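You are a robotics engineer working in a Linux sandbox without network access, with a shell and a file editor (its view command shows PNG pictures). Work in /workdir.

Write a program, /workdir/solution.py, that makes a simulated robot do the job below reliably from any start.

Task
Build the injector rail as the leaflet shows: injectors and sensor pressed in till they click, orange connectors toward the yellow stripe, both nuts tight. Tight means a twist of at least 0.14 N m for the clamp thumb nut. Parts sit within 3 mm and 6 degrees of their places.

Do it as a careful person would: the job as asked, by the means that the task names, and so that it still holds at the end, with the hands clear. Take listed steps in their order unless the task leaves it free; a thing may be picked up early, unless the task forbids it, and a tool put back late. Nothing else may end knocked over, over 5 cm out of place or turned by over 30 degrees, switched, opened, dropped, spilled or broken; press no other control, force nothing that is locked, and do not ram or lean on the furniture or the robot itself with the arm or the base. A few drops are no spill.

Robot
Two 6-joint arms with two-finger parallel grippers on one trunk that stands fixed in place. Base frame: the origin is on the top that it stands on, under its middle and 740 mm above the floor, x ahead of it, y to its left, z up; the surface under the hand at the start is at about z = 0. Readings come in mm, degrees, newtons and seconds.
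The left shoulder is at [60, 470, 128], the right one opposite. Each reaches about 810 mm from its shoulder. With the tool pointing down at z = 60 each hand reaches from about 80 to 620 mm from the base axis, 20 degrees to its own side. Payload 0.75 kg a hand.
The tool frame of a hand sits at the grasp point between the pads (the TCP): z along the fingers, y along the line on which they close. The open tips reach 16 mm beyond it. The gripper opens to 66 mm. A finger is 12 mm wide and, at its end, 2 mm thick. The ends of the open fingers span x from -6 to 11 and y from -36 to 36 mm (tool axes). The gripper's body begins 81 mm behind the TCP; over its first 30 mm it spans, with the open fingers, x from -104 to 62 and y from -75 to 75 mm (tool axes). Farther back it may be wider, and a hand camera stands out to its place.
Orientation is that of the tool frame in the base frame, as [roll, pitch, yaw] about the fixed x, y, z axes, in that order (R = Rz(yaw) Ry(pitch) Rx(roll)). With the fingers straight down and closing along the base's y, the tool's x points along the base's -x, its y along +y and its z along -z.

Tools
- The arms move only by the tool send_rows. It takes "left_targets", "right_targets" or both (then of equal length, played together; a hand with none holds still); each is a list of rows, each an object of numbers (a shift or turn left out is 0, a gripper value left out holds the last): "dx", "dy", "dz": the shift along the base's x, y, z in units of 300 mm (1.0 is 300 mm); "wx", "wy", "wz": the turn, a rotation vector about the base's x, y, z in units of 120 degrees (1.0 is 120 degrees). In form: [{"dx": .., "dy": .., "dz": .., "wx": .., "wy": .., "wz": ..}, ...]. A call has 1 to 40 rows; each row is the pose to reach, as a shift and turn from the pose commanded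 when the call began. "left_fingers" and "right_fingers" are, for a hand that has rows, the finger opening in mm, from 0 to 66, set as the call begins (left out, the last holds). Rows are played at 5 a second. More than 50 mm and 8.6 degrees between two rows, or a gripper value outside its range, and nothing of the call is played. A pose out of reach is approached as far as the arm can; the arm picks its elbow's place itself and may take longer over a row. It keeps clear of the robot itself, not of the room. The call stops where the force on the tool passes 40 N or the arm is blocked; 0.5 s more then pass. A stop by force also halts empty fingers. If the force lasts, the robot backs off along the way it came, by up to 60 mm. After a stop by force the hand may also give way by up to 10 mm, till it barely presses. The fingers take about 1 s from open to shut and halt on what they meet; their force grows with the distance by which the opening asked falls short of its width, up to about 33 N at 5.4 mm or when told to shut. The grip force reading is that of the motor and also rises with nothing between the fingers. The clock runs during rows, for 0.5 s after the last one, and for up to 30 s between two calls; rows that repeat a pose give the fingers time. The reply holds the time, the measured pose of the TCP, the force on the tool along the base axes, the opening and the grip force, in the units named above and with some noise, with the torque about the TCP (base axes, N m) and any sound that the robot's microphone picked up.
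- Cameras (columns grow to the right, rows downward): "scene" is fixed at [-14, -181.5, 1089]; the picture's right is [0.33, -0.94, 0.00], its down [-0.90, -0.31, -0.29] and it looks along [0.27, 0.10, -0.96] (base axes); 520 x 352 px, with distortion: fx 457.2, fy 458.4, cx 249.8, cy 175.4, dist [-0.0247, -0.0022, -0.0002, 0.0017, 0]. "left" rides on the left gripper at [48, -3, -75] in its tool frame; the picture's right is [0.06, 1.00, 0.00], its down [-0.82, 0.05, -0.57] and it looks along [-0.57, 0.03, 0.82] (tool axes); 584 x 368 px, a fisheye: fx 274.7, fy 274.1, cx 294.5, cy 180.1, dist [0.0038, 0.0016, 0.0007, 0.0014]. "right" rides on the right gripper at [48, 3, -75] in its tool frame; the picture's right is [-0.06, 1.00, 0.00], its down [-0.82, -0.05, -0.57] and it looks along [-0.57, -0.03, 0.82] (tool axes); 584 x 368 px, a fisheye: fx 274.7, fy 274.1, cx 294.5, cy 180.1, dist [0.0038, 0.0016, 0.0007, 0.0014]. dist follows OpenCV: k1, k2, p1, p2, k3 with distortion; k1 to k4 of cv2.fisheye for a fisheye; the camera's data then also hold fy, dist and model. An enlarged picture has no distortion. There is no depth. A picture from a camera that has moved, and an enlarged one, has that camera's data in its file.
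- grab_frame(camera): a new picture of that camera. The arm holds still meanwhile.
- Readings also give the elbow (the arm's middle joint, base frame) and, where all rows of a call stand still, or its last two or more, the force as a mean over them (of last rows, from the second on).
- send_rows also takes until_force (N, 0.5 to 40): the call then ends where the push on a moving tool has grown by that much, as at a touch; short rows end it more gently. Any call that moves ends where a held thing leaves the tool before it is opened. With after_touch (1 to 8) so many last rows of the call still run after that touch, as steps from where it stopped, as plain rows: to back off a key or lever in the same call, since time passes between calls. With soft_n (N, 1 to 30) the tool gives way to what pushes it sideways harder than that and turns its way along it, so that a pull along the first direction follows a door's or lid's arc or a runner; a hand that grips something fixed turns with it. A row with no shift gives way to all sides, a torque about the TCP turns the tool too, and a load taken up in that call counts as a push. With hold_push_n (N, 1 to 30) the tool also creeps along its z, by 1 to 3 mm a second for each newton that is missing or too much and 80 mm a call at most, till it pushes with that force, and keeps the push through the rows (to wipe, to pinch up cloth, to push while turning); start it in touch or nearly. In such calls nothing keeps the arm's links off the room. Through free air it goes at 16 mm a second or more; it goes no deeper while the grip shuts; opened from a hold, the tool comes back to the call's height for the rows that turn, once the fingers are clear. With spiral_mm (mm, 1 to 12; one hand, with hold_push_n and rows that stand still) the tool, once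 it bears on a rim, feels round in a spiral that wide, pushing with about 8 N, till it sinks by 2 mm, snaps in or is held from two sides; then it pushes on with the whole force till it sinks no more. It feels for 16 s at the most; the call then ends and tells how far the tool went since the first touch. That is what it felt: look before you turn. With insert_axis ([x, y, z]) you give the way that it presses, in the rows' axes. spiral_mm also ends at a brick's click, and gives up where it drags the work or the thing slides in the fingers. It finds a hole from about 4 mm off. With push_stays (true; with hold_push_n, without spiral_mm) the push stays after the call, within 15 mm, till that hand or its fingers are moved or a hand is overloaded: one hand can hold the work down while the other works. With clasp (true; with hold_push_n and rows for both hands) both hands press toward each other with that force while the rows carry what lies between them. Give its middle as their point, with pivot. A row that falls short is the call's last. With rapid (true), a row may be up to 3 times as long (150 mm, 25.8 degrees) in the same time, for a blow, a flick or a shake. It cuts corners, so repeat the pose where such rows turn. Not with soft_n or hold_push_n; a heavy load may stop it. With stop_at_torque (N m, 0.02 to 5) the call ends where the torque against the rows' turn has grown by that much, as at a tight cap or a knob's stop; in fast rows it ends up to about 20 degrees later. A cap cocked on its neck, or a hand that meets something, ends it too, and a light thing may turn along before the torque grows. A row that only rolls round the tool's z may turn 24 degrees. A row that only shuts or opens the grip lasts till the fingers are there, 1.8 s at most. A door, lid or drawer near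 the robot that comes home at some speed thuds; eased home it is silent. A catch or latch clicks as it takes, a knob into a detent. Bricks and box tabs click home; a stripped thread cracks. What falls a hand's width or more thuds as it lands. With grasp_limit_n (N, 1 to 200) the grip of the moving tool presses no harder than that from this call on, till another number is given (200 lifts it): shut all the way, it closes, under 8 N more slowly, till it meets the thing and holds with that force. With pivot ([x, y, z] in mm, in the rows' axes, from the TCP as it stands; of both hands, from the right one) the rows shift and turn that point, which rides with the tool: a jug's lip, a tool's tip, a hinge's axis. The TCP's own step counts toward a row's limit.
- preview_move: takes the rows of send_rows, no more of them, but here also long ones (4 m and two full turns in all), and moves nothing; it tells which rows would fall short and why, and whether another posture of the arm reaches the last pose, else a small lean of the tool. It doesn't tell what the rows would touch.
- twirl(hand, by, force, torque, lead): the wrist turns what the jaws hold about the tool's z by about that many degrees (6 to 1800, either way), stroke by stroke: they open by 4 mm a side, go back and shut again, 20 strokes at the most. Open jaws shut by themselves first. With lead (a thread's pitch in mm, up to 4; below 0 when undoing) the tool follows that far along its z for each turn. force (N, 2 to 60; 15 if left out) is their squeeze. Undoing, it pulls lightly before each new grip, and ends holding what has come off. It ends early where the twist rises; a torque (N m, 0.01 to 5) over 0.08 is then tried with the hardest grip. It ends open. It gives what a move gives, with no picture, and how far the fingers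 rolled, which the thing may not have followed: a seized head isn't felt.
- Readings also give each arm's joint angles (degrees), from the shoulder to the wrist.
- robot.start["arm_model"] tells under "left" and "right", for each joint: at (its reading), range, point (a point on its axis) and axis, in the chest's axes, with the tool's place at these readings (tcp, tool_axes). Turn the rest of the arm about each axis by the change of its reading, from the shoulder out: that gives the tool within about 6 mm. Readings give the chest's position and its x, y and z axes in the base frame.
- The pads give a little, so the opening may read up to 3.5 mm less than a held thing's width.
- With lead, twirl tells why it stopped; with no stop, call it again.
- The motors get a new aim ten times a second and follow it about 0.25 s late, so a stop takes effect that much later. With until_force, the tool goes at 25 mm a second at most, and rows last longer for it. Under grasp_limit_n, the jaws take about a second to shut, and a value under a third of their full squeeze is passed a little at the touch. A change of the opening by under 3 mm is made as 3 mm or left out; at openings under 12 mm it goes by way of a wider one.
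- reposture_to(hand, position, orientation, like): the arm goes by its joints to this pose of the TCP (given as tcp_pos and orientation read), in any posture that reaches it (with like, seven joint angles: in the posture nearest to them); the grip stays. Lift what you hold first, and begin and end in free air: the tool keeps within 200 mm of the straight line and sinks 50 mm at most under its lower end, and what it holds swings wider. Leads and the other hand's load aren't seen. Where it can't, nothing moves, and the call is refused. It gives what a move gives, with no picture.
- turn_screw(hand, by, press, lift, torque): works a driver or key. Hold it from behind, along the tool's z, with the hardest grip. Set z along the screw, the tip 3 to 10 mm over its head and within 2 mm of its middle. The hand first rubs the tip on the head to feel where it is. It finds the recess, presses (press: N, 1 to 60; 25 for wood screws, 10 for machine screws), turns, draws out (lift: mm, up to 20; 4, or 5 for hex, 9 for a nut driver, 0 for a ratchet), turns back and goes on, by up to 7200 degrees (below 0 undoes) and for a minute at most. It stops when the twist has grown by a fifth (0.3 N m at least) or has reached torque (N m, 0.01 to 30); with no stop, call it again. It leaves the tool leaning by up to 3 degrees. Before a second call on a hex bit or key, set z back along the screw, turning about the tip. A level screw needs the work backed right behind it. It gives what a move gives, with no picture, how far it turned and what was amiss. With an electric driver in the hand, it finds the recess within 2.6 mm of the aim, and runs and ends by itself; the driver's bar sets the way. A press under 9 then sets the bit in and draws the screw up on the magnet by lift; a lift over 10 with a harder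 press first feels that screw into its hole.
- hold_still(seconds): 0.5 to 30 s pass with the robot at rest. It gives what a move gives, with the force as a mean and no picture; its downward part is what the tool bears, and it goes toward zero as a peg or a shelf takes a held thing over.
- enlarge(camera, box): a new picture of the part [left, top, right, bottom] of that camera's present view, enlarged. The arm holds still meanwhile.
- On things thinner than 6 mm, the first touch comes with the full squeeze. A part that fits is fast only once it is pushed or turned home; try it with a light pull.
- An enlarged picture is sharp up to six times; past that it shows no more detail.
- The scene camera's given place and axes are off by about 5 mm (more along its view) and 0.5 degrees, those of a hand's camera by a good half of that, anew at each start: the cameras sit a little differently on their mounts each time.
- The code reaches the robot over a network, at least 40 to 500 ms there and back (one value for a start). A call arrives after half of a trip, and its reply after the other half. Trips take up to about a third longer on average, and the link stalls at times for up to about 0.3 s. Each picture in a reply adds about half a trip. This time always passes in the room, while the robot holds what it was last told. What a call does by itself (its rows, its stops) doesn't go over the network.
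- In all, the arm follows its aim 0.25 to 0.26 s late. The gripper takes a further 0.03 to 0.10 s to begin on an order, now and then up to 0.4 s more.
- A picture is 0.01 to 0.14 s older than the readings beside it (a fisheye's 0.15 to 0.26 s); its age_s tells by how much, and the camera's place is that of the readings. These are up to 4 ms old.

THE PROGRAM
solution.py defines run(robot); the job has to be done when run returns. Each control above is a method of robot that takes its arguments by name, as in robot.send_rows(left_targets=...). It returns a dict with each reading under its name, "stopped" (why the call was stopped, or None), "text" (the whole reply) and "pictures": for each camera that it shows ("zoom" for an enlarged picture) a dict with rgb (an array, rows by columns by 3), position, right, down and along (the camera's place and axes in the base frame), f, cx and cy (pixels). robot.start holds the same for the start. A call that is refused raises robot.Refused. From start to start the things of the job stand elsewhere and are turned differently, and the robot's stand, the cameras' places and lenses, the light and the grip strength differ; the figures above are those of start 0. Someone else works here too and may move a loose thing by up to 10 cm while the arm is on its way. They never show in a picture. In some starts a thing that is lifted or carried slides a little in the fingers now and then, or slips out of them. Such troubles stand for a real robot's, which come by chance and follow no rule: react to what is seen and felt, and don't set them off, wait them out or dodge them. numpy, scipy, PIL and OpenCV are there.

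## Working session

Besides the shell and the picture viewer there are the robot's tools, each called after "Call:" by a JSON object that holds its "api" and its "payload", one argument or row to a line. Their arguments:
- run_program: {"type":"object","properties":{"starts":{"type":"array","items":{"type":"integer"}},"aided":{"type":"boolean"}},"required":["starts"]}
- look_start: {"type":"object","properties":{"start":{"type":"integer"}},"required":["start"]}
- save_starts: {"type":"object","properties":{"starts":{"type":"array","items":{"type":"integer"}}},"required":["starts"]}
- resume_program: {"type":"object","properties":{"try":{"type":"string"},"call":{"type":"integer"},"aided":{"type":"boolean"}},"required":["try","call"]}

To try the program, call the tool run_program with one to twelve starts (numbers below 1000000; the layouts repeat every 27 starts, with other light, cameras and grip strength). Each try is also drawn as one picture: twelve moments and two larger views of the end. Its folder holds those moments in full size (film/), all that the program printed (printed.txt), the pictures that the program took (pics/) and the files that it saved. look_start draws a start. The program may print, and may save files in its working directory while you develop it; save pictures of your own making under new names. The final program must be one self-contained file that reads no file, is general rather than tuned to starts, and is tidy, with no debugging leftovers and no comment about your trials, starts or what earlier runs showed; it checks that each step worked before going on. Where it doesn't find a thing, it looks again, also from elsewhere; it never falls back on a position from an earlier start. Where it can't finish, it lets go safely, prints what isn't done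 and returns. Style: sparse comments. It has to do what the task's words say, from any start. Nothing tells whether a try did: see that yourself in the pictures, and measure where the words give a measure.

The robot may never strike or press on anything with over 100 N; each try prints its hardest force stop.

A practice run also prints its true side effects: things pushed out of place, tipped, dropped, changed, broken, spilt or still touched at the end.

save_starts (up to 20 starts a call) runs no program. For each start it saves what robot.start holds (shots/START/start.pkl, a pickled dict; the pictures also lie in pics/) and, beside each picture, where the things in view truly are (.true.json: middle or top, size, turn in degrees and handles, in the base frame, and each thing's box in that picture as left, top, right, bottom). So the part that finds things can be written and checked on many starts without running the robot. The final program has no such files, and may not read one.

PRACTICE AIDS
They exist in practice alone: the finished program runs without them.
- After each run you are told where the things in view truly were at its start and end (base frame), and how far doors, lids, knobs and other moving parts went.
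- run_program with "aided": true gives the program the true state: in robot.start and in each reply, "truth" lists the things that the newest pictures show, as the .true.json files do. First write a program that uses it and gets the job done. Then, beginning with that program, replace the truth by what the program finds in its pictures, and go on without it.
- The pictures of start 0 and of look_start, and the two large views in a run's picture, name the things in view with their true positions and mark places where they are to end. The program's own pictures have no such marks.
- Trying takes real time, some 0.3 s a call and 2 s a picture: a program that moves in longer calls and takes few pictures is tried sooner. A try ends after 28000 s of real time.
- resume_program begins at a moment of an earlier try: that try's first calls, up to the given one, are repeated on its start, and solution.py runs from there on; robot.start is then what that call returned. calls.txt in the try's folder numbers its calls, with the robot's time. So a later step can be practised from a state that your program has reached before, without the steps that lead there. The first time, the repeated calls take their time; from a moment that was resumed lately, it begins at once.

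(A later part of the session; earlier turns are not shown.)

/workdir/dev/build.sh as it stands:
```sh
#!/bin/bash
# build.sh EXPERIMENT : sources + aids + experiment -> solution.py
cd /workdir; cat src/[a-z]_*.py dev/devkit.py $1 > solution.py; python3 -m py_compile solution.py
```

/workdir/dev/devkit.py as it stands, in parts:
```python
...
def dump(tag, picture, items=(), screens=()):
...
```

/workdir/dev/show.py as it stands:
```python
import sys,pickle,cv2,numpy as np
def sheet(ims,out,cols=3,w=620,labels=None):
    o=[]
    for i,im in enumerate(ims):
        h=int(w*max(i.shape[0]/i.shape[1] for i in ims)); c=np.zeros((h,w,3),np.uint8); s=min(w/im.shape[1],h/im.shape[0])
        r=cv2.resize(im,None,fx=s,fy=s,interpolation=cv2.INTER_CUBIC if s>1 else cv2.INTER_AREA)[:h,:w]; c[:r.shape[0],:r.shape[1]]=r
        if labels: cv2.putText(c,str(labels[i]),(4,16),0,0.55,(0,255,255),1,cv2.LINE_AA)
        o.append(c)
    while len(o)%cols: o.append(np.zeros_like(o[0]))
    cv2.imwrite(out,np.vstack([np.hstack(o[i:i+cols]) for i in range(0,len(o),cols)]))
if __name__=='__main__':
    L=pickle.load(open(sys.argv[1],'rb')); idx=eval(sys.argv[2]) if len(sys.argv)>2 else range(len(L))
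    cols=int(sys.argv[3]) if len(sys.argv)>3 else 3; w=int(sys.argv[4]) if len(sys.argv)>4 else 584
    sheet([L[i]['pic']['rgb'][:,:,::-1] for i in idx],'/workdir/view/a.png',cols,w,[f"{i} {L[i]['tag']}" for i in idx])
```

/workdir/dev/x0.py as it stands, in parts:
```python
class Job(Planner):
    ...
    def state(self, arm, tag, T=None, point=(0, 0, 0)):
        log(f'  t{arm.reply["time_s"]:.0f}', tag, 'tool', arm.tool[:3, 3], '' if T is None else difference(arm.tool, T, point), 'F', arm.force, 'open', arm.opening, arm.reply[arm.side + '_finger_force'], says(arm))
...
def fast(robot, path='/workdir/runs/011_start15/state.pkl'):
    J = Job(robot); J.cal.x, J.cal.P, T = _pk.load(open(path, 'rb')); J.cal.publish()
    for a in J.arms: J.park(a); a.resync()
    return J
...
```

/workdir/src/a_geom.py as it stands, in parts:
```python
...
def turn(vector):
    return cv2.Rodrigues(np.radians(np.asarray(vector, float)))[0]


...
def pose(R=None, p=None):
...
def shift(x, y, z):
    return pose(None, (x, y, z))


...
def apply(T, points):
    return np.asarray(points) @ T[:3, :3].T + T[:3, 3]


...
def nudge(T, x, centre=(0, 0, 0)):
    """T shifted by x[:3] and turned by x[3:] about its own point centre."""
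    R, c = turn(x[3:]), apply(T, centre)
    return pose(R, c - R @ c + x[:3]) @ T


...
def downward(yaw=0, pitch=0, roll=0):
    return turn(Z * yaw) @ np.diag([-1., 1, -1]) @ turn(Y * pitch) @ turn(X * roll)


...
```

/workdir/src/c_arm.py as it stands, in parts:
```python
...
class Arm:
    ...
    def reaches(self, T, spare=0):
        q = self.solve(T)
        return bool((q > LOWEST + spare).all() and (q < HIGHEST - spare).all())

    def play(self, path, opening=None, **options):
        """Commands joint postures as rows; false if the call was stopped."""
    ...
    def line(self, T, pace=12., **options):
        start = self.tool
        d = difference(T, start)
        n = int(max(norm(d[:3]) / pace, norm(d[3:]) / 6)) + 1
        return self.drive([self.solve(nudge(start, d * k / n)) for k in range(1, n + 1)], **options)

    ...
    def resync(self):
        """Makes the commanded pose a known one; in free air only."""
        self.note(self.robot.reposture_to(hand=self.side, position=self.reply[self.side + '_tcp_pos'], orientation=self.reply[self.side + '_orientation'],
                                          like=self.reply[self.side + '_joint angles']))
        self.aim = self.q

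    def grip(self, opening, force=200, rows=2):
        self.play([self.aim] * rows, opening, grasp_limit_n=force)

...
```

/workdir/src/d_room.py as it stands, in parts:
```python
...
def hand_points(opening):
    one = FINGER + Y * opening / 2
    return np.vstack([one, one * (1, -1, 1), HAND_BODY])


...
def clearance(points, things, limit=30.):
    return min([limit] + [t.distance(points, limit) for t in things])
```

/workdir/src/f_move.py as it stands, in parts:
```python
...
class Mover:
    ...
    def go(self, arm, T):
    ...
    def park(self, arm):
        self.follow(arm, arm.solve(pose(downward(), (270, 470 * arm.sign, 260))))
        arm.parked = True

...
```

```bash
cd /workdir; cat dev/x0.py dev/x2.py
```

```text
class Job(Planner):
    def __init__(self, robot):
        super().__init__(robot)
        self.things += truth_things(robot.start['truth'])
        self.rail = self.of('rail')[0]
        self.cal = Calibration(self.arms, self.rail)
    def screens(self, arm, *but):
        out = [(fingers(arm.opening), arm.tool)]
        if arm.held and arm.held not in but: out.append((arm.held.shape, arm.tool @ arm.hold))
        return out + [(t.shape, t.T) for t in self.others(arm.held, *but) if t.seat is not None]
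    def state(self, arm, tag, T=None, point=(0, 0, 0)):
        log(f'  t{arm.reply["time_s"]:.0f}', tag, 'tool', arm.tool[:3, 3], '' if T is None else difference(arm.tool, T, point), 'F', arm.force, 'open', arm.opening, arm.reply[arm.side + '_finger_force'], says(arm))
    def see(self, arm, thing, guess, size=None, reach=8, spread=(6, 6, 2, .5, .5, .5), pic=None):
        pic = pic or arm.look(apply(guess, thing.centre), size or thing.radius * 2 + 30)
        f = Fit(thing.shape, guess, pic, self.screens(arm, thing), reach=reach, spread=spread)
        n = dump(thing.kind, pic, [(thing.shape, f.T)], self.screens(arm, thing))
        log(f'  #{n} see', thing.kind, 'score %.2f' % f.score, f.count, difference(f.T, guess, thing.centre), getattr(f, 'by_colour', 0) and {str(k): round(float(v), 2) for k, v in f.by_colour.items()})
        return f
    def locate(self, arm, t):
        if t.kind == 'injector' and not upright(t.T):
            pic = arm.look(t.middle, 130); best = None
            for flip in (0, 180):
                for roll in (0, 200):
                    g = nudge(t.T, np.r_[0, 0, 0, 0, 0, flip], t.centre); g = g @ shift(0, 7, 0) @ spin(Z * roll) @ shift(0, -7, 0) if roll else g
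                    g[2, 3] = 11
                    if g[2, 1] > 0: g = g @ spin(Z * 20 * np.sign(-g[2, 0]))
                    f = Fit(t.shape, g, pic, self.screens(arm, t), reach=10, spread=spread_along(turn(Z * heading(g[:3, 2])), (8, 8, 1, 3, .5, 6)))
                    if best is None or f.score > best.score: best = f
            t.T = best.T
        ax = turn(Z * heading(t.T[:3, 2]))
        t.T = self.see(arm, t, t.T, spread=spread_along(ax, (8, 8, 1, .5, .5, .5) if upright(t.T) and t.kind != 'bar' else (8, 8, 1, .5 + 2.5 * (t.kind == 'injector'), .5, 6))).T
    def overhead(self, arm, t, dist=200):
        out = heading(t.middle - arm.base[:3, 3])
        for pitch in (10, 0, -15):
            for yaw in (0, 40, -40, 80, -80):
                T = arm.view(t.middle, dist, downward(out + yaw, pitch))
                if arm.reaches(T, 3) and self.room(arm, arm.solve(T)) > 20: return self.go(arm, T)
        raise Trouble('no view')
    def pick(self, arm, t, G):
        height, depth, width, force = GRIPS[t.kind]
        for k in range(2):
            arm.grip(width); self.go(arm, shift(0, 0, 25) @ t.T @ G)
            if not refresh(self, arm, t): break
            return False
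        self.locate(arm, t); T = t.T @ G
        arm.line(shift(0, 0, 10) @ T); arm.line(T, 5); arm.settle(T, across=1); self.state(arm, 'at', T)
        arm.grip(*(self.seal_grip if t.kind == 'seal' else (0, force)), 6); self.state(arm, 'gripped', T)
        arm.held, arm.hold = t, inv(arm.tool) @ t.T
        c = apply(arm.hold, (0, 0, height)); arm.hold = shift(0, -c[1], 0) @ arm.hold
        arm.line(shift(0, 0, 25) @ T); self.in_hand(arm)
        return True
    def in_hand(self, arm):
        t = arm.held; pic = arm.look(apply(arm.tool @ arm.hold, t.centre), t.radius * 2 + 30)
        f = self.see(arm, t, arm.tool @ arm.hold, reach=4, spread=spread_along(arm.tool, (1.5, .4, 1, .7, 2, 2)), pic=pic)
        arm.hold = inv(arm.tool) @ f.T
    def rail_look(self, arm, point, size=160):
        pic = arm.look(point, size); f = Fit(SHAPES['rail'], self.rail.T, pic, self.screens(arm), reach=4, spread=(4, 4, 3, 1, 1, 1))
        n = dump('rail', pic, [(SHAPES['rail'], f.T)], self.screens(arm))
        log(f'  #{n} rail %.2f' % f.score, f.count, difference(f.T, self.rail.T, apply(inv(self.rail.T), point)), f.score > .6 and self.cal.update(arm, pic, f))
    def fetch(self, t, seat, arms=None):
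        for k in range(3):
            arm = min(arms or self.arms, key=lambda a: norm(a.base[:3, 3] - t.middle)); self.overhead(arm, t); refresh(self, arm, t); self.locate(arm, t)
            t0 = _time.time(); plan = self.carry(t, t.T, [self.rail.T @ seat @ spin(Z * a) for a in (range(0, 360, 15) if t.kind != 'bar' else (0, 180))], arms)
            cost, arm, G, S = plan; S = inv(self.rail.T) @ S
            log('plan', t.kind, arm.side, '%.1f' % cost, '%.1fs' % (_time.time() - t0), 'pick', arm.solve(t.T @ G), (t.T @ G)[:3, 2], 'place', arm.solve(self.rail.T @ S @ G), (self.rail.T @ S @ G)[:3, 2])
            if self.pick(arm, t, G): return arm, S
    def stand(self, t, x, mouth, depth):
        arm, S = self.fetch(t, shift(x, 0, mouth)); tip = lambda: arm.hold[:3, 3]
        self.go(arm, self.over(arm, S, 15)); self.in_hand(arm); self.rail_look(arm, apply(self.rail.T, (x, 0, 34)), 300)
        arm.line(self.over(arm, S, 4), 5); arm.settle(self.over(arm, S, 3), tip(), across=.5); self.state(arm, 'over', self.over(arm, S, 0), tip())
        for d in (-7, -depth):
            arm.line(self.over(arm, S, d), 3, free=False); self.state(arm, f'down {d}', self.over(arm, S, 0), tip())
        t.T = arm.tool @ arm.hold; t.seat = S
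        arm.grip(GRIPS[t.kind][2] - 3); arm.held = None
        arm.line(arm.tool @ shift(0, 0, -25)); log(tr(arm, NAMES[t.kind], t.middle))
    def over(self, arm, S, up):
        return self.rail.T @ shift(0, 0, up) @ S @ inv(arm.hold)
    def put_seal(self, t, x, arms=None):
        arm, S = self.fetch(t, shift(x, 0, 34), arms); S = shift(0, 0, -4.5) @ S
        self.go(arm, self.over(arm, S, 20)); self.in_hand(arm); self.rail_look(arm, apply(self.rail.T, (x, 0, 34)))
        arm.line(self.over(arm, S, 7), 5); arm.settle(self.over(arm, S, 6.5), arm.hold[:3, 3], across=.5); self.state(arm, 'over', self.over(arm, S, 0), arm.hold[:3, 3])
        arm.line(self.over(arm, S, -1.5), 3, free=False); self.state(arm, 'down', self.over(arm, S, 0), arm.hold[:3, 3])
        arm.grip(25); arm.held = None; arm.line(shift(0, 0, 25) @ arm.tool)
        t.T = self.see(arm, t, self.rail.T @ S, spread=(2, 2, 2, 3, 3, 3)).T; t.seat = S; log('seal truth', tr(arm, 'injector seal', t.middle))
def fast(robot, path='/workdir/runs/011_start15/state.pkl'):
    J = Job(robot); J.cal.x, J.cal.P, T = _pk.load(open(path, 'rb')); J.cal.publish()
    for a in J.arms: J.park(a); a.resync()
    return J
def nearest(J, kind, p): return min(J.of(kind), key=lambda t: norm(t.middle[:2] - p))
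def tr(arm, name, p):
    c = [t for t in arm.robot.grab_frame(camera=arm.side)['truth'] if t['name'] == name]
    if not c: return None
    t = min(c, key=lambda t: norm(np.array(t['centre'][:2]) - p[:2])); return t['centre'], t['yaw'], t.get('tilt')
def says(arm): return ' | '.join(l for l in arm.reply['text'].split('\n') if not l.startswith(('left', 'right', 'chest', 'time_s')))
def refresh(J, arm, t):
    c = [u for u in truth_things(arm.robot.grab_frame(camera=arm.side)['truth']) if u.kind == t.kind]
    u = min(c, key=lambda u: norm(u.middle - t.middle))
    if norm(u.middle - t.middle) > 20: t.T = u.T; log('moved'); return True

_drive = Arm.drive
def drive(self, goals, *a, **k):
    r = _drive(self, goals, *a, **k)
    if getattr(self, 'verbose', 0): log('     miss', goals[-1] - self.q, 'q', self.q, says(self))
    return r
Arm.drive = drive
NAMES = {'seal': 'injector seal', 'injector': 'gas injector', 'sensor': 'pressure sensor', 'bar': 'clamp bar', 'nut': 'clamp thumb nut'}
def press(J, t, x, zseat, zg, turn_to=True):
    T0 = J.rail.T @ shift(x, 0, zseat + 2); yaw = heading((inv(J.rail.T) @ t.T)[:3, 0]); t.T = T0 @ spin(Z * yaw); goal = T0 @ spin(Z * (180 if turn_to else yaw))
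    best = None
    for arm in J.arms:
        for az in range(0, 360, 15):
            G = pose(downward(az), Z * zg) @ shift(-1.5, 0, -16)
            c = J.strain(arm, t.T @ G) + J.strain(arm, goal @ G) + J.crowding(t.T @ G, 18, t) + J.crowding(goal @ G, 18, t) + 10 * (abs(arm.solve(t.T @ G)[5] - arm.solve(goal @ G)[5]) > 181)
            if best is None or c < best[0]: best = c, arm, G
    c, arm, G = best; log('press', arm.side, c, 'yaw', yaw)
    arm.grip(22 if t.kind == 'injector' else 24); J.go(arm, shift(0, 0, 30) @ t.T @ G)
    t.T = J.see(arm, t, t.T, reach=4, spread=(1.5, 1.5, 3, 1, 1, 6)).T; log('   at', (inv(J.rail.T) @ t.T)[:3, 3], heading((inv(J.rail.T) @ t.T)[:3, 0]))
    T = pose(turn(Z * heading(t.T[:3, 0])), t.T[:3, 3]) @ G
    arm.line(T, 5); arm.settle(T, across=.8); arm.grip(0, 10, 5); J.state(arm, 'gripped', T)
    if turn_to:
        by = wrap(heading(t.T[:3, 0]) - heading(goal[:3, 0])); arm.drive([arm.q + (0, 0, 0, 0, 0, by)], free=False); J.state(arm, 'turned'); log(tr(arm, NAMES[t.kind], t.middle))
        t.T = J.see(arm, t, goal, reach=4, spread=(1.5, 1.5, 3, 1, 1, 6)).T
    arm.grip(0, 200, 3); T = arm.tool
    for n in (8, 16, 24, 30):
        arm.play([arm.aim] * 15, hold_push_n=n); J.state(arm, f'push {n}', T); log(tr(arm, NAMES[t.kind], t.middle), tr(arm, 'injector rail body', t.middle))
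        if 'click' in says(arm): break
    log(arm.reply.keys())
    arm.play([arm.aim]); J.state(arm, 'after', T)
    arm.grip(20); J.state(arm, 'open', T); arm.line(shift(0, 0, 30) @ T); J.state(arm, 'up', shift(0, 0, 30) @ T); log(tr(arm, NAMES[t.kind], t.middle), tr(arm, 'injector rail body', t.middle))
    t.T = J.see(arm, t, goal, reach=4, spread=(1.5, 1.5, 3, 1, 1, 6)).T; log('   at', (inv(J.rail.T) @ t.T)[:3, 3], heading((inv(J.rail.T) @ t.T)[:3, 0]))
def run(robot):
    J = fast(robot); L, R = J.arms
    J.seal_grip = (17.5, 200); J.put_seal(nearest(J, 'seal', (194, 39)), -20)
    J.seal_grip = (0, 1); J.put_seal(nearest(J, 'seal', (379, 84)), -60)
    t = nearest(J, 'injector', (177, -76)); J.stand(t, -20, 40.5, 24)
    press(J, t, -20, 14, 63)
    t = J.of('sensor')[0]; J.stand(t, 128, 34, 12)
    press(J, t, 128, 19.8, 40, False)
```

View /workdir/view/a.png

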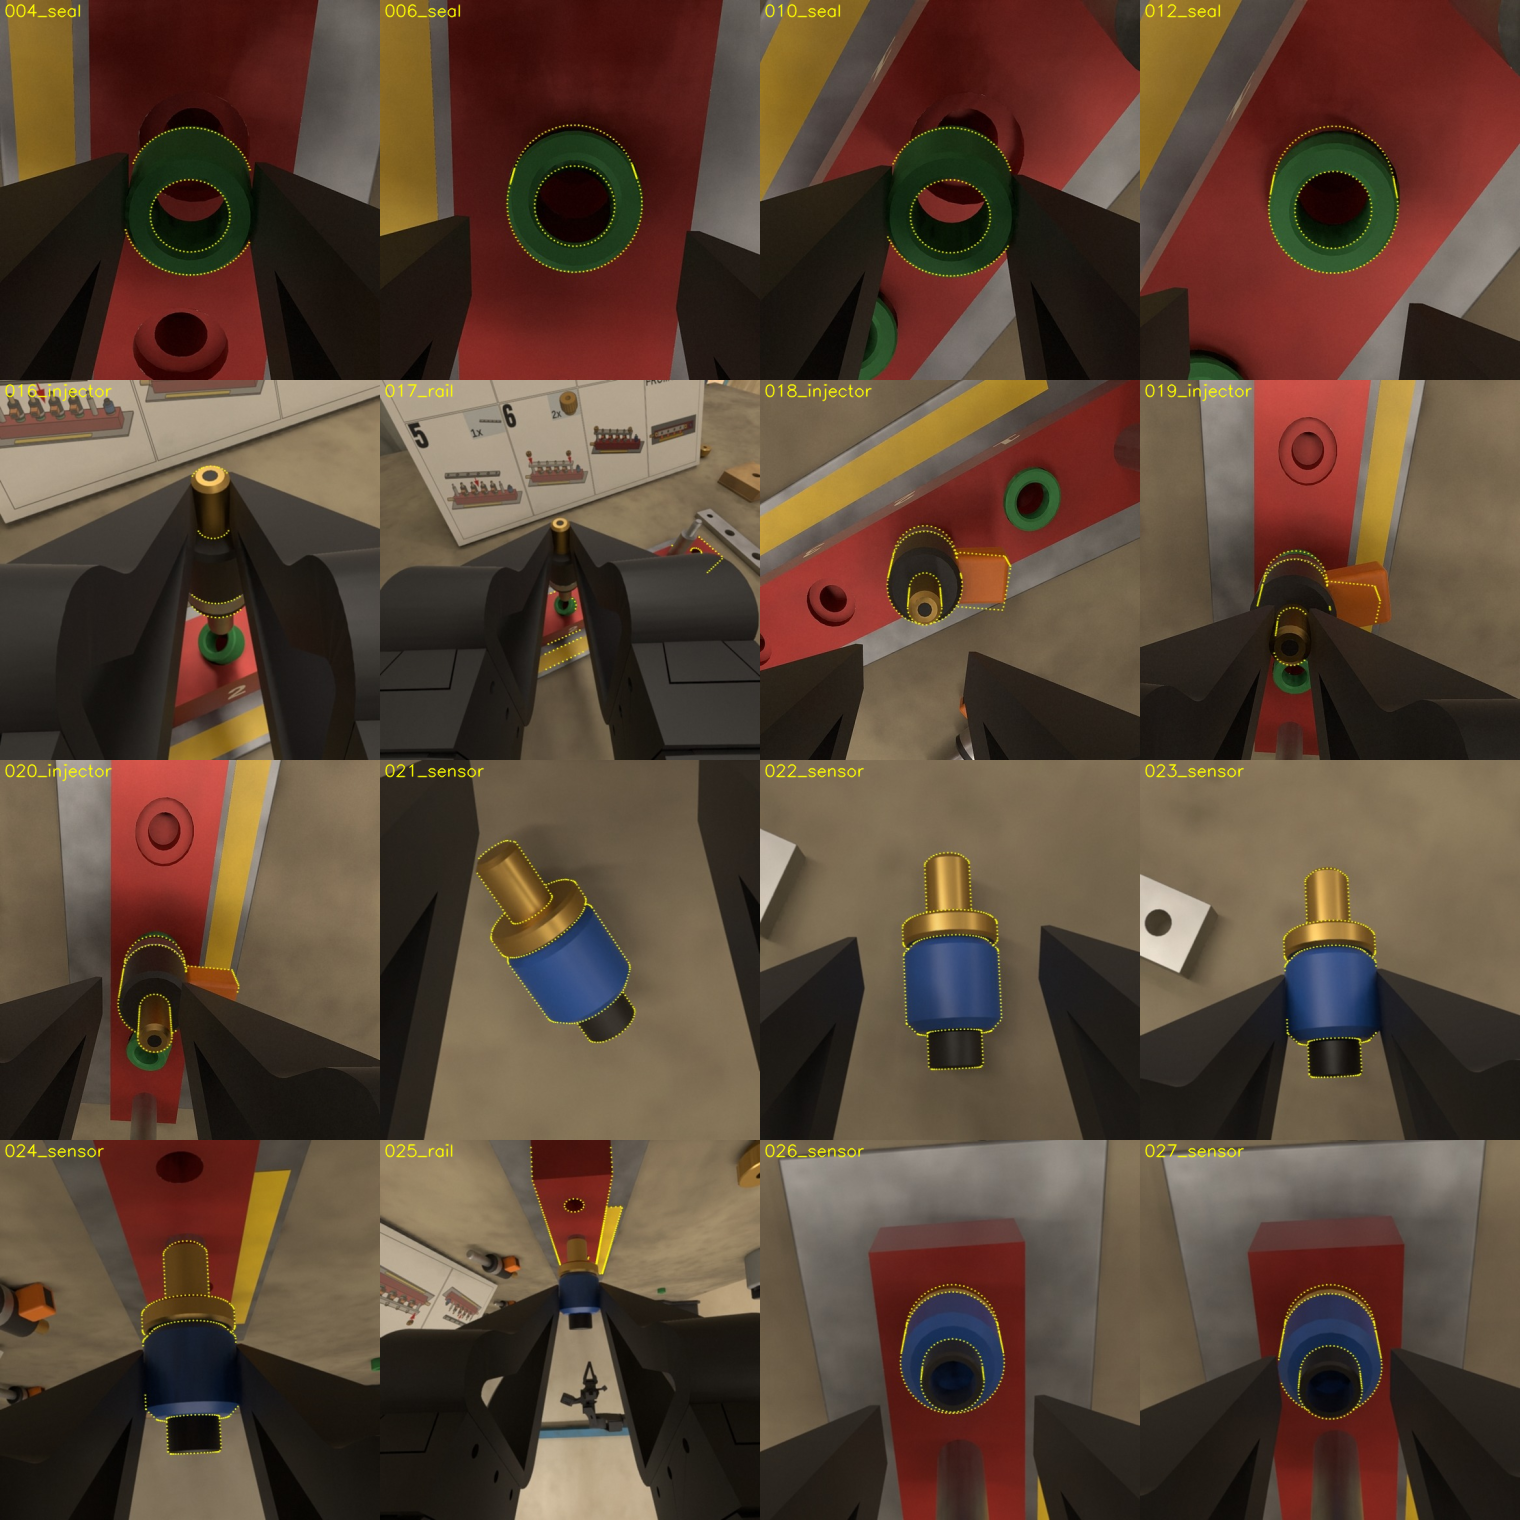

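```bash
cd /workdir; cat $(dev/p.sh)/out.txt; ls runs; ls runs/024_start15; cat dev/sh.py dev/raw.py dev/p.sh
```

```text
  #1 see seal score 1.00 164 [ 5.97 -3.03  0.06  0.1   0.03  0.01] {'green': 1.0, 'lit green': 1.0}
plan seal left 1.7 0.3s pick [ -71.8    27.82   91.13    1.57   64.09 -129.6 ] [-0.  0. -1.] place [-65.15  41.43  59.98   1.56  81.52  24.5 ] [ 0.  0. -1.]
  #2 see seal score 1.00 201 [-0.16  0.71 -0.02 -0.17 -0.08  0.03] {'green': 1.0, 'lit green': 1.0}
  t25 at tool [200.81  39.49  20.73] [-0.78  0.02 -0.31 -0.05 -0.08  0.23] F [ 0.2  0.8 -1.2] open 28.9 0.2 
  t27 gripped tool [200.81  39.39  20.83] [-0.78 -0.08 -0.21 -0.05 -0.08  0.23] F [ 0.9 -2.3 -0.6] open 17.1 1.7 
  #3 see seal score 0.85 130 [ 0.02  0.39  0.23  2.48 -1.82  0.01] {'green': 0.88, 'lit green': 0.81}
  #4 see seal score 0.86 131 [-0.11 -0.38 -0.65  2.88  0.15  0.08] {'green': 0.76, 'lit green': 0.98}
  #5 rail 0.95 326 [-0.2  -0.07  0.67  0.22 -0.23  0.  ] True
  t40 over tool [285.28 -15.66  56.03] [ 0.16 -0.26  5.33  0.1  -0.43 -0.18] F [ 2.4 -2.3  0.5] open 17.1 0.6 
  t42 down tool [285.54 -16.27  49.66] [ 0.27 -0.9  -1.05 -0.   -0.05 -0.14] F [-1.4  3.3 -1. ] open 17.1 0.6 
  #6 see seal score 0.68 139 [-0.48  0.35  0.83 -6.56  0.39  0.75] {'green': 0.8, 'lit green': 0.42}
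seal truth ([280.0, -10.0, 37.0], -90.0, 26)
  #7 see seal score 1.00 163 [ 6.1  -3.69  0.57  0.12  0.11  0.02] {'green': 1.0, 'lit green': 1.0}
plan seal left 1.7 0.3s pick [-50.44  37.9   73.03   1.58  72.16  36.77] [-0.  0. -1.] place [-63.02  33.6   73.96   1.59  75.37  -3.37] [ 0.  0. -1.]
  #8 see seal score 1.00 203 [-0.47 -0.35 -1.38  0.11 -0.08 -0.03] {'green': 1.0, 'lit green': 1.0}
  t60 at tool [384.63  76.58  19.91] [-0.13 -0.02 -0.27  0.04 -0.26  0.17] F [-1.3  0.7 -1.6] open 29.3 0.0 
  t62 gripped tool [384.34  76.28  20.12] [-0.42 -0.32 -0.05 -0.07 -0.17  0.18] F [ 0.1  0.2 -0.7] open 16.3 1.3 
  #9 see seal score 0.79 118 [0.16 0.43 0.25 0.03 0.2  0.06] {'green': 0.95, 'lit green': 0.57}
  #10 see seal score 0.78 116 [-0.06 -0.1  -0.01  0.16 -0.03 -0.16] {'green': 0.74, 'lit green': 0.83}
  #11 rail 0.93 169 [0.19 0.06 0.14 0.08 0.1  0.09] True
  t74 over tool [287.34  23.54  57.27] [-0.22  0.35  7.02  0.24 -0.37 -0.07] F [-0.6  2.2 -1.8] open 16.3 1.2 
  t75 down tool [286.66  22.53  49.77] [-1.12 -0.83 -0.49 -0.24  0.24 -0.11] F [ 2.4 -5.3  0.1] open 12.2 0.9 stopped in row 6 (left hand): the held thing left the tool; the commanded pose is now the measured one
  #12 see seal score 0.86 164 [-0.19 -0.19 -0.73  0.46 -1.26  0.97] {'green': 0.8, 'lit green': 1.0}
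seal truth ([280.0, 30.0, 35.0], -83.0, 0)
  #13 see injector score 0.90 204 [ 0.4   1.47 -1.35 -0.07 -0.12  0.01] {'black': 0.95, 'orange': 0.78, 'brass': 0.91}
plan injector right 2.3 0.0s pick [ 76.72   7.72 126.82  -7.89  26.27  17.06] [ 0.14  0.31 -0.94] place [ 86.27  45.64  66.9  -64.63  97.54 -62.64] [ 0.87 -0.35 -0.34]
  #14 see injector score 0.91 192 [ 0.08  0.34 -0.31  0.1   0.09  0.15] {'black': 0.93, 'orange': 0.85, 'brass': 0.92}
  t100 at tool [ 162.93 -104.5    21.44] [-0.01  0.66 -0.02  0.28  0.05  0.35] F [ 0.4  2.  -0.7] open 27.0 0.1 
  t102 gripped tool [ 162.72 -105.3    21.44] [-0.21 -0.14 -0.02  0.06  0.05  0.12] F [-0.2 -2.3 -0.3] open 7.6 25.7 
  #15 see injector score 0.98 56 [-0.27 -0.86 -0.36  0.37 -0.14 -0.17] {'black': 1.0, 'brass': 0.96}
  #16 see injector score 0.95 55 [-0.16 -0.07  0.12 -0.21  0.17  0.05] {'black': 1.0, 'brass': 0.88}
  #17 rail 0.83 52 [ 0.91 -1.43  0.41 -0.11  0.06  0.19] True
  t116 over tool [273.11  -7.84 115.63] [-0.22  0.28  3.74 -0.22 -0.2  -0.1 ] F [ 1.4 -4.3 -0.8] open 7.6 25.7 
  t118 down -7 tool [272.91  -8.71 106.03] [-0.63 -0.08 -5.94  0.2  -0.04 -0.15] F [1.4 7.9 0.1] open 7.6 25.4 
  t120 down -24 tool [273.12  -6.9  104.33] [ 1.09  2.14 -7.39  0.45 -1.23  0.33] F [-1.2  3.6  9.7] open 7.6 26.1 
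([283.0, -4.0, 55.0], 155.0, 0)
press left 0.0 yaw 60.32377563362087
  #18 see injector score 0.72 149 [ 0.48 -0.34 -2.13 -0.07 -0.39 -0.6 ] {'black': 0.78, 'orange': 0.24, 'brass': 0.98}
   at [-19.65   0.69  13.85] 59.72806928434427
  t153 gripped tool [287.06 -15.51  96.92] [-0.05 -1.38  4.02 -0.16 -1.14  0.09] F [  5.  -11.8   3.1] open 8.0 12.2 
  t158 turned tool [286.89 -18.67 114.49]  F [-5.8 10.7 -1.4] open 8.0 12.0 
([275.0, -18.0, 72.0], -75.0, 7)
  #19 see injector score 0.26 36 [ 1.22 -0.7  -0.11 -0.2  -0.16 -2.02] {'black': 0.38, 'orange': 0.0, 'brass': 0.25}
  t163 push 8 tool [285.78 -19.7   99.94] [ -1.11  -0.93 -14.55  -0.8   -0.1    0.1 ] F [ 1.4 -3.9 11.6] open 8.0 11.8 
([274.0, -18.0, 59.0], -73.0, 9) ([280.0, -42.0, 45.0], -90.0, 0)
  t166 push 16 tool [286.   -20.3   96.02] [ -0.89  -1.54 -18.47  -1.7   -0.31   0.05] F [ 0.4 -7.1 19.6] open 8.4 12.2 
([274.0, -18.0, 59.0], -73.0, 9) ([280.0, -42.0, 45.0], -90.0, 0)
  t170 push 24 tool [285.9  -20.2   95.95] [ -1.    -1.43 -18.54  -2.4   -0.71   0.07] F [-1.4 -0.6 27.7] open 8.4 11.9 
([274.0, -18.0, 59.0], -73.0, 9) ([280.0, -43.0, 45.0], -90.0, 0)
  t174 push 30 tool [285.81 -20.2   96.04] [ -1.09  -1.43 -18.45  -2.9   -0.91  -0.01] F [-3.   1.3 34.8] open 8.4 12.3 
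([274.0, -18.0, 59.0], -74.0, 10) ([280.0, -43.0, 45.0], -90.0, 0)
dict_keys(['stopped', 'text', 'time_s', 'left_tcp_pos', 'left_orientation', 'left_force', 'left_mean force', 'left_ft_torque', 'left_opening', 'left_finger_force', 'left_joint angles', 'left_elbow', 'right_tcp_pos', 'right_orientation', 'right_force', 'right_mean force', 'right_ft_torque', 'right_opening', 'right_finger_force', 'right_joint angles', 'right_elbow', "left joints allow a turn about the tool's z of", 'chest position', 'chest axes', 'truth', 'pictures'])
  t175 after tool [285.81 -20.3   96.04] [ -1.09  -1.53 -18.45  -2.9   -0.91  -0.01] F [-4.1  1.7 33.8] open 8.4 12.6 
  t176 open tool [291.55 -20.2   96.39] [  4.65  -1.43 -18.1   -3.19  -1.82   0.18] F [-1.8  3.4 27.7] open 20.1 0.0 
  t178 up tool [289.42 -17.68 102.62] [  2.52   1.09 -41.87   1.4    0.    -0.  ] F [-4.7  9.4 -3. ] open 20.1 0.1 
([273.0, -10.0, 55.0], -92.0, 0) ([280.0, -43.0, 45.0], -90.0, 0)
  #20 see injector score 0.72 127 [ 0.18  1.21 -2.39  0.37 -0.47 -1.47] {'black': 0.58, 'orange': 0.93, 'brass': 0.82}
   at [-21.28   0.49  13.67] 178.52759186847254
  #21 see sensor score 0.88 245 [ 3.11 -1.84 -0.02  0.15  0.05 -0.  ] {'black': 1.0, 'blue': 0.99, 'brass': 0.79}
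plan sensor right 0.3 0.1s pick [ 93.9   20.36 114.99 -11.31  81.39 -13.12] [ 0.23 -0.57 -0.79] place [  33.75    2.27  137.38   84.27   41.22 -124.92] [ 0.01  0.79 -0.62]
  #22 see sensor score 0.80 214 [ 0.04 -0.56 -0.76  0.16  0.09 -0.06] {'black': 0.97, 'blue': 0.77, 'brass': 0.72}
  t197 at tool [  83.71 -215.32   17.6 ] [-0.23 -0.36  0.84  0.05  0.21  0.12] F [ 0.2 -5.8 -0.6] open 31.5 0.1 
  t199 gripped tool [  83.61 -214.92   17.7 ] [-0.33  0.04  0.95  0.08  0.14  0.08] F [-0.2 -0.4  0.2] open 19.8 19.1 
  #23 see sensor score 0.74 164 [-0.36  0.58 -0.99  0.75  0.34  0.03] {'black': 0.92, 'blue': 0.51, 'brass': 0.78}
  #24 see sensor score 0.74 171 [ 0.01 -0.35  0.13 -1.08 -0.04  0.02] {'black': 0.97, 'blue': 0.56, 'brass': 0.71}
  #25 rail 1.00 210 [-0.18 -1.53  0.   -0.21 -0.12 -0.34] True
  t218 over tool [ 283.04 -170.02   76.19] [-0.44 -0.14  3.15  0.14  0.11  0.3 ] F [ 0.  0. -1.] open 19.8 19.5 
  t220 down -7 tool [ 284.17 -168.     70.8 ] [ 1.02  2.29 -2.14  0.74 -0.38  0.27] F [-1.5 -2.2  6.5] open 19.8 19.0 
  t222 down -12 tool [ 284.17 -167.29   71.01] [ 1.22  3.33 -1.85  1.25 -0.56 -0.17] F [-3.6 -5.6 11.1] open 19.8 18.7 
([280.0, -158.0, 44.0], -80.0, 0)
press right 0.0 yaw 179.83160330921672
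  #26 see sensor score 0.85 197 [-0.33 -1.41  2.26  0.43 -0.1   0.81] {'black': 0.78, 'blue': 1.0, 'brass': 0.51}
   at [129.24  -0.28  24.06] -179.35844530101414
  t238 gripped tool [ 282.96 -161.02   80.52] [-0.07 -0.19  0.41 -0.06  0.06 -0.15] F [ 1.7  1.6 -0.2] open 11.0 8.3 
  t242 push 8 tool [ 283.57 -160.22   78.91] [ 0.71  0.8  -1.6   0.5  -0.3   0.  ] F [-2.5 -2.6  7.6] open 10.6 28.4 heard: snap
([280.0, -158.0, 43.0], -80.0, 1) ([280.0, -43.0, 45.0], -90.0, 0)
  t246 push 16 tool [ 283.67 -160.22   78.81] [ 0.81  0.8  -1.7   0.8  -0.5  -0.  ] F [-4.5 -6.1 16.2] open 10.6 28.6 
([281.0, -158.0, 43.0], -80.0, 1) ([280.0, -43.0, 45.0], -90.0, 0)
  t250 push 24 tool [ 283.58 -158.3    74.01] [ 0.72  2.72 -6.5   1.8  -1.09 -0.01] F [-6.8 -7.1 28.9] open 10.6 28.6 
([281.0, -158.0, 43.0], -80.0, 1) ([280.0, -42.0, 45.0], -90.0, 0)
  t254 push 30 tool [ 283.68 -158.2    73.91] [ 0.83  2.82 -6.6   1.9  -1.19 -0.01] F [-7.2 -8.9 30.5] open 10.6 28.3 
([281.0, -158.0, 43.0], -80.0, 1) ([281.0, -42.0, 45.0], -90.0, 0)
dict_keys(['stopped', 'text', 'time_s', 'left_tcp_pos', 'left_orientation', 'left_force', 'left_mean force', 'left_ft_torque', 'left_opening', 'left_finger_force', 'left_joint angles', 'left_elbow', 'right_tcp_pos', 'right_orientation', 'right_force', 'right_mean force', 'right_ft_torque', 'right_opening', 'right_finger_force', 'right_joint angles', 'right_elbow', "right joints allow a turn about the tool's z of", 'chest position', 'chest axes', 'truth', 'pictures'])
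  t255 after tool [ 283.68 -158.2    73.91] [ 0.83  2.82 -6.6   1.9  -1.19 -0.01] F [-7.1 -8.6 30.6] open 10.6 28.2 
  t257 open tool [ 284.08 -158.4    74.21] [ 1.22  2.62 -6.3   1.8  -1.29  0.09] F [ 0.  -0.9 -1. ] open 20.5 0.2 
  t259 up tool [ 282.66 -160.82   82.02] [ -0.2   0.2 -28.5   0.3  -0.1   0.2] F [1.2 0.2 0.9] open 20.5 0.1 
([281.0, -158.0, 43.0], -80.0, 0) ([281.0, -42.0, 45.0], -90.0, 0)
  #27 see sensor score 0.77 171 [ 0.52 -0.57  0.42  0.12 -0.29  1.24] {'black': 0.54, 'blue': 1.0, 'brass': 0.6}
   at [128.52   0.64  22.22] -178.9305079379743
002_start1
004_start4
005_start4
006_start4
007_start4
008_start15
008_start24
008_start4
009_start15
010_start15
011_start15
012_start15
013_start15
014_start15
015_start15
016_start15
017_start15
018_start15
019_start15
020_start15
021_start15
022_start15
022_start3
023_start15
024_start15
calls.txt
dbg
film
film.png
out.txt
pics
printed.txt
solution.py
import sys,glob,cv2,os
from show import sheet
run=sys.argv[1]; run=sorted(glob.glob('/workdir/runs/*'))[-1] if run=='last' else sorted(glob.glob(f'/workdir/runs/*{run}*'))[-1]
fs=sorted(glob.glob(run+'/dbg/*.jpg')); a=sys.argv[2]
if a[0].isdigit() or a[0] in '[r-':
    idx=list(eval(a)); fs=[f for i in idx for f in fs if int(os.path.basename(f).split('_')[0])==(i if i>0 else len(fs)+1+i)]
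else: fs=[f for f in fs if a in os.path.basename(f)]
cols=int(sys.argv[3]) if len(sys.argv)>3 else 4; w=int(sys.argv[4]) if len(sys.argv)>4 else 400
sheet([cv2.imread(f) for f in fs],'/workdir/view/a.png',cols,w,[os.path.basename(f)[:-4] for f in fs]); print(run,len(fs))
import sys,glob,cv2,pickle,numpy as np
from show import sheet
ims=[];names=[]
for a in sys.argv[3:]:
    run,i=a.split(':')[:2]; f=glob.glob(sorted(glob.glob(f'/workdir/runs/{run}*'))[-1]+f'/dbg/{int(i):03d}_*.pkl')[0]
    im=pickle.load(open(f,'rb'))['data']['rgb'][:,:,::-1].astype('f4')
    if a.count(':')>1:
        x,y,w=map(int,a.split(':')[2].split(',')); im=im[y:y+w,x:x+w]
    im=(255*(im/max(60,np.percentile(im,99.5)))**.7).clip(0,255).astype('u1'); ims.append(im); names.append(a)
sheet(ims,'/workdir/view/a.png',int(sys.argv[1]),int(sys.argv[2]),names)
#!/bin/bash
ls -d /workdir/runs/* | tail -${1:-1}
```

View /workdir/start0/pics/000_scene.png

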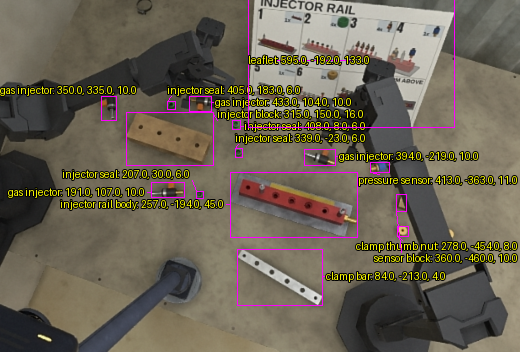

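```bash
cd /workdir; grep -n "" runs/024_start15/calls.txt | sed -n '88,112p' | cut -c1-260; nproc; free -g | head -2; grep -n "def calibrate" -A32 runs/011_start15/solution.py
```

```text
88:88 153.0 s send_rows
89:89 157.6 s send_rows
90:90 157.6 s grab_frame
91:91 157.7 s enlarge
92:92 159.0 s send_rows
93:93 162.6 s send_rows
94:94 162.6 s grab_frame
95:95 162.7 s grab_frame
96:96 166.3 s send_rows
97:97 166.4 s grab_frame
98:98 166.5 s grab_frame
99:99 170.1 s send_rows
100:100 170.2 s grab_frame
101:101 170.2 s grab_frame
102:102 173.8 s send_rows
103:103 173.9 s grab_frame
104:104 174.0 s grab_frame
105:105 174.8 s send_rows
106:106 175.9 s send_rows
107:107 178.1 s send_rows
108:108 178.2 s grab_frame
109:109 178.2 s grab_frame
110:110 178.3 s enlarge
111:111 184.5 s send_rows
112:112 188.3 s send_rows
2
               total        used        free      shared  buff/cache   available
Mem:               3           0           3           0           0           3
589:    def calibrate(self, arm):
590-        arm.resync()
591-        pic = arm.look(apply(arm.tool, (0, 0, 5)), 110)
592-        f = Fit(fingers(arm.opening, True), arm.tool, pic, reach=8, spread=(4, 4, 4, .3, .3, .3))
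593-        f = Fit(fingers(arm.opening, True), f.T, pic, reach=1.5, spread=(4, 4, 4, .3, .3, .3))
594-        log(arm.side, 'fingers', f.score, self.cal.update(arm, pic, f, True), arm.error[9:]); dump('fingers', pic, [(fingers(arm.opening, True), f.T)])
595-        point = apply(self.rail.T, (15, 0, 20)); out = heading(point - arm.base[:3, 3])
596-        first = True
597-        for yaw, pitch, roll, dist in ((0, 15, 0, 330), (0, -15, 0, 230), (70, 10, -20, 250), (140, 25, 0, 230), (-70, 10, 20, 250), (-140, 25, 0, 230)):
598-            for back in range(0, 300, 20):
599-                T = arm.view(point, dist, downward(out + yaw, pitch, roll)); T[:3, 3] -= unit((point - arm.base[:3, 3]) * [1, 1, 0]) * back
600-                T[2, 3] = max(T[2, 3], 135)
601-                if arm.reaches(T, 4) and clearance(apply(T, hand_points(66)), self.things) >= 30: break
602-            else: continue
603-            self.go(arm, T); arm.play([arm.aim])
604-            pic = arm.look(point, 330)
605-            f = Fit(SHAPES['rail'], self.rail.T, pic, self.screens(arm), reach=30 if first else 12, spread=(15, 15, 15, 4, 4, 4))
606-            f = Fit(SHAPES['rail'], f.T, pic, self.screens(arm), reach=2.5, spread=(15, 15, 15, 4, 4, 4))
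607-            first = False
608-            log(arm.side, back, 'score %.2f' % f.score, f.count, 'miss', difference(f.T, self.rail.T, f.centre), f.score > .6 and self.cal.update(arm, pic, f))
609-            dump('cal', pic, [(SHAPES['rail'], f.T)], self.screens(arm))
610-        log(arm.error, self.cal.x[30:], np.sqrt(np.diag(self.cal.P)))
611-        self.park(arm)
612-    def begin(self):
613-        for a in self.arms: self.park(a)
614-        for a in self.arms: self.calibrate(a)
615-        pickle_state(self)
616-    def see(self, arm, thing, size=70, reach=8, spread=(6, 6, 2, .5, .5, .5), tag=None, guess=None, pic=None):
617-        guess = thing.T if guess is None else guess
618-        pic = pic or arm.look(apply(guess, thing.centre), size)
619-        f = Fit(thing.shape, guess, pic, self.screens(arm), reach=reach, spread=spread)
620-        n = dump(tag or thing.kind, pic, [(thing.shape, f.T)], self.screens(arm))
621-        log(f'  #{n} see', thing.kind, 'score %.2f' % f.score, f.count, difference(f.T, guess, thing.centre))
```

```bash
cd /workdir; cat > dev/x3.py <<'E'
def run(robot):
    J = fast(robot) if 0 else Job(robot); rec = []; rng = np.random.default_rng(1)
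    for a in J.arms: J.park(a); a.resync()
    def note(a, tag): rec.append((tag, a.side, a.aim.copy(), a.q.copy(), a.force.copy(), np.array(a.reply[a.side + '_ft_torque']), a.reply.get(a.side + '_mean force'), a.reply['stopped']))
    for a in J.arms:
        a.grip(0); n = 0
        for k in range(200):
            p = a.base[:3, 3] * (1, 1, 0) + turn(Z * rng.uniform(-80, 0) * a.sign)[:, 0] * (260, 400, 520)[n] + Z * 45
            T = pose(downward(rng.uniform(-60, 60)), p)
            if not a.reaches(T, 5) or clearance(apply(shift(0, 0, -30) @ T, hand_points(0)), J.things, 40) < 35: continue
            J.go(a, T); note(a, 'free')
            for j in range(4):
                a.line(nudge(T, rng.normal(0, (8, 8, 4, 3, 3, 5)))); note(a, 'free'); a.play([a.aim] * 3); note(a, 'still')
            a.line(T)
            for d in (35, 45, 55, 65, 45):
                a.line(nudge(T, np.r_[0, 0, -d, 0, 0, 0] + rng.normal(0, (2, 2, 0, .6, .6, .3))), free=False); note(a, 'push'); a.play([a.aim] * 3); note(a, 'push')
                J.state(a, f'push {d}')
            a.line(T); note(a, 'free'); J.state(a, 'up', T)
            n += 1
            if n == 3: break
    _pk.dump(rec, open('rec.pkl', 'wb'))
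E
dev/build.sh "dev/x0.py dev/x3.py"
```

```text
(no output)
```

Call:
{"api": "run_program", "payload": {
  "starts": [15,4],
  "aided": true
}}

```text
start 15: the program ran to its end; ended at 206 s after 133 calls; force stops 16, the hardest at 60 N; side effects: none; picture: runs/025_start15/film.png
truly, at the start (base frame, mm): injector rail body middle [280.0, -42.0, 45.0], turned -90.0 degrees; injector seal middle [89.0, 207.0, 6.0], turned 158.0 degrees; injector seal middle [400.0, 319.0, 6.0], turned 29.0 degrees; injector seal middle [194.0, 39.0, 6.0], turned 57.0 degrees; injector seal middle [379.0, 84.0, 6.0], turned -118.0 degrees; clamp bar middle [236.0, -240.0, 4.0], turned -5.0 degrees; gas injector middle [221.0, 241.0, 10.0], turned 170.0 degrees; gas injector middle [375.0, -25.0, 10.0], turned -164.0 degrees; gas injector middle [476.0, 249.0, 10.0], turned -163.0 degrees; gas injector middle [177.0, -76.0, 10.0], turned -24.0 degrees; clamp thumb nut middle [466.0, -371.0, 8.0], turned 101.0 degrees; clamp thumb nut middle [174.0, -148.0, 8.0], turned -41.0 degrees; pressure sensor middle [87.0, -228.0, 11.0], turned 112.0 degrees; injector block middle [315.0, 250.0, 16.0], turned -90.0 degrees; leaflet middle [529.0, -125.0, 133.0], turned -88.0 degrees; sensor block middle [360.0, -360.0, 10.0], turned -90.0 degrees
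truly, at the end (base frame, mm): injector rail body middle [280.0, -42.0, 45.0], turned -90.0 degrees; injector seal middle [89.0, 207.0, 6.0], turned 158.0 degrees; injector seal middle [400.0, 319.0, 6.0], turned 29.0 degrees; injector seal middle [194.0, 39.0, 6.0], turned 57.0 degrees; injector seal middle [379.0, 84.0, 6.0], turned -118.0 degrees; clamp bar middle [236.0, -240.0, 4.0], turned -5.0 degrees; gas injector middle [221.0, 241.0, 10.0], turned 170.0 degrees; gas injector middle [375.0, -25.0, 10.0], turned -164.0 degrees; gas injector middle [476.0, 249.0, 10.0], turned -163.0 degrees; gas injector middle [177.0, -76.0, 10.0], turned -24.0 degrees; clamp thumb nut middle [466.0, -371.0, 8.0], turned 101.0 degrees; clamp thumb nut middle [174.0, -148.0, 8.0], turned -41.0 degrees; pressure sensor middle [87.0, -228.0, 11.0], turned 112.0 degrees; sensor block middle [360.0, -360.0, 10.0], turned -90.0 degrees; leaflet middle [529.0, -125.0, 133.0], turned -88.0 degrees; injector block middle [315.0, 250.0, 16.0], turned -90.0 degrees

start 4: the program ran to its end; ended at 217 s after 133 calls; force stops 15, the hardest at 66 N; side effects: none; picture: runs/025_start4/film.png
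truly, at the start (base frame, mm): injector rail body middle [260.0, 49.0, 45.0], turned 18.0 degrees; injector seal middle [396.0, 424.0, 6.0], turned -167.0 degrees; injector seal middle [349.0, 169.0, 6.0], turned 44.0 degrees; injector seal middle [238.0, 261.0, 6.0], turned -125.0 degrees; injector seal middle [267.0, 205.0, 6.0], turned -165.0 degrees; clamp bar middle [147.0, -258.0, 4.0], turned -125.0 degrees; gas injector middle [262.0, 493.0, 10.0], turned 62.0 degrees; gas injector middle [400.0, 327.0, 10.0], turned 176.0 degrees; gas injector middle [185.0, 397.0, 10.0], turned 103.0 degrees; gas injector middle [380.0, 503.0, 10.0], turned -113.0 degrees; clamp thumb nut middle [286.0, -129.0, 8.0], turned -21.0 degrees; clamp thumb nut middle [361.0, -347.0, 8.0], turned 131.0 degrees; pressure sensor middle [248.0, -75.0, 11.0], turned 16.0 degrees; sensor block middle [360.0, -260.0, 10.0], turned -90.0 degrees; injector block middle [315.0, 350.0, 16.0], turned -90.0 degrees; leaflet middle [583.0, 133.0, 133.0], turned -96.0 degrees
truly, at the end (base frame, mm): injector rail body middle [260.0, 49.0, 45.0], turned 18.0 degrees; injector seal middle [396.0, 424.0, 6.0], turned -167.0 degrees; injector seal middle [349.0, 169.0, 6.0], turned 44.0 degrees; injector seal middle [238.0, 261.0, 6.0], turned -125.0 degrees; injector seal middle [267.0, 205.0, 6.0], turned -165.0 degrees; clamp bar middle [147.0, -258.0, 4.0], turned -125.0 degrees; gas injector middle [262.0, 493.0, 10.0], turned 62.0 degrees; gas injector middle [400.0, 327.0, 10.0], turned 176.0 degrees; gas injector middle [185.0, 397.0, 10.0], turned 103.0 degrees; gas injector middle [380.0, 503.0, 10.0], turned -113.0 degrees; clamp thumb nut middle [286.0, -129.0, 8.0], turned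 -21.0 degrees; clamp thumb nut middle [361.0, -347.0, 8.0], turned 131.0 degrees; pressure sensor middle [248.0, -75.0, 11.0], turned 16.0 degrees; sensor block middle [360.0, -260.0, 10.0], turned -90.0 degrees; injector block middle [315.0, 350.0, 16.0], turned -90.0 degrees; leaflet middle [583.0, 133.0, 133.0], turned -96.0 degrees
```

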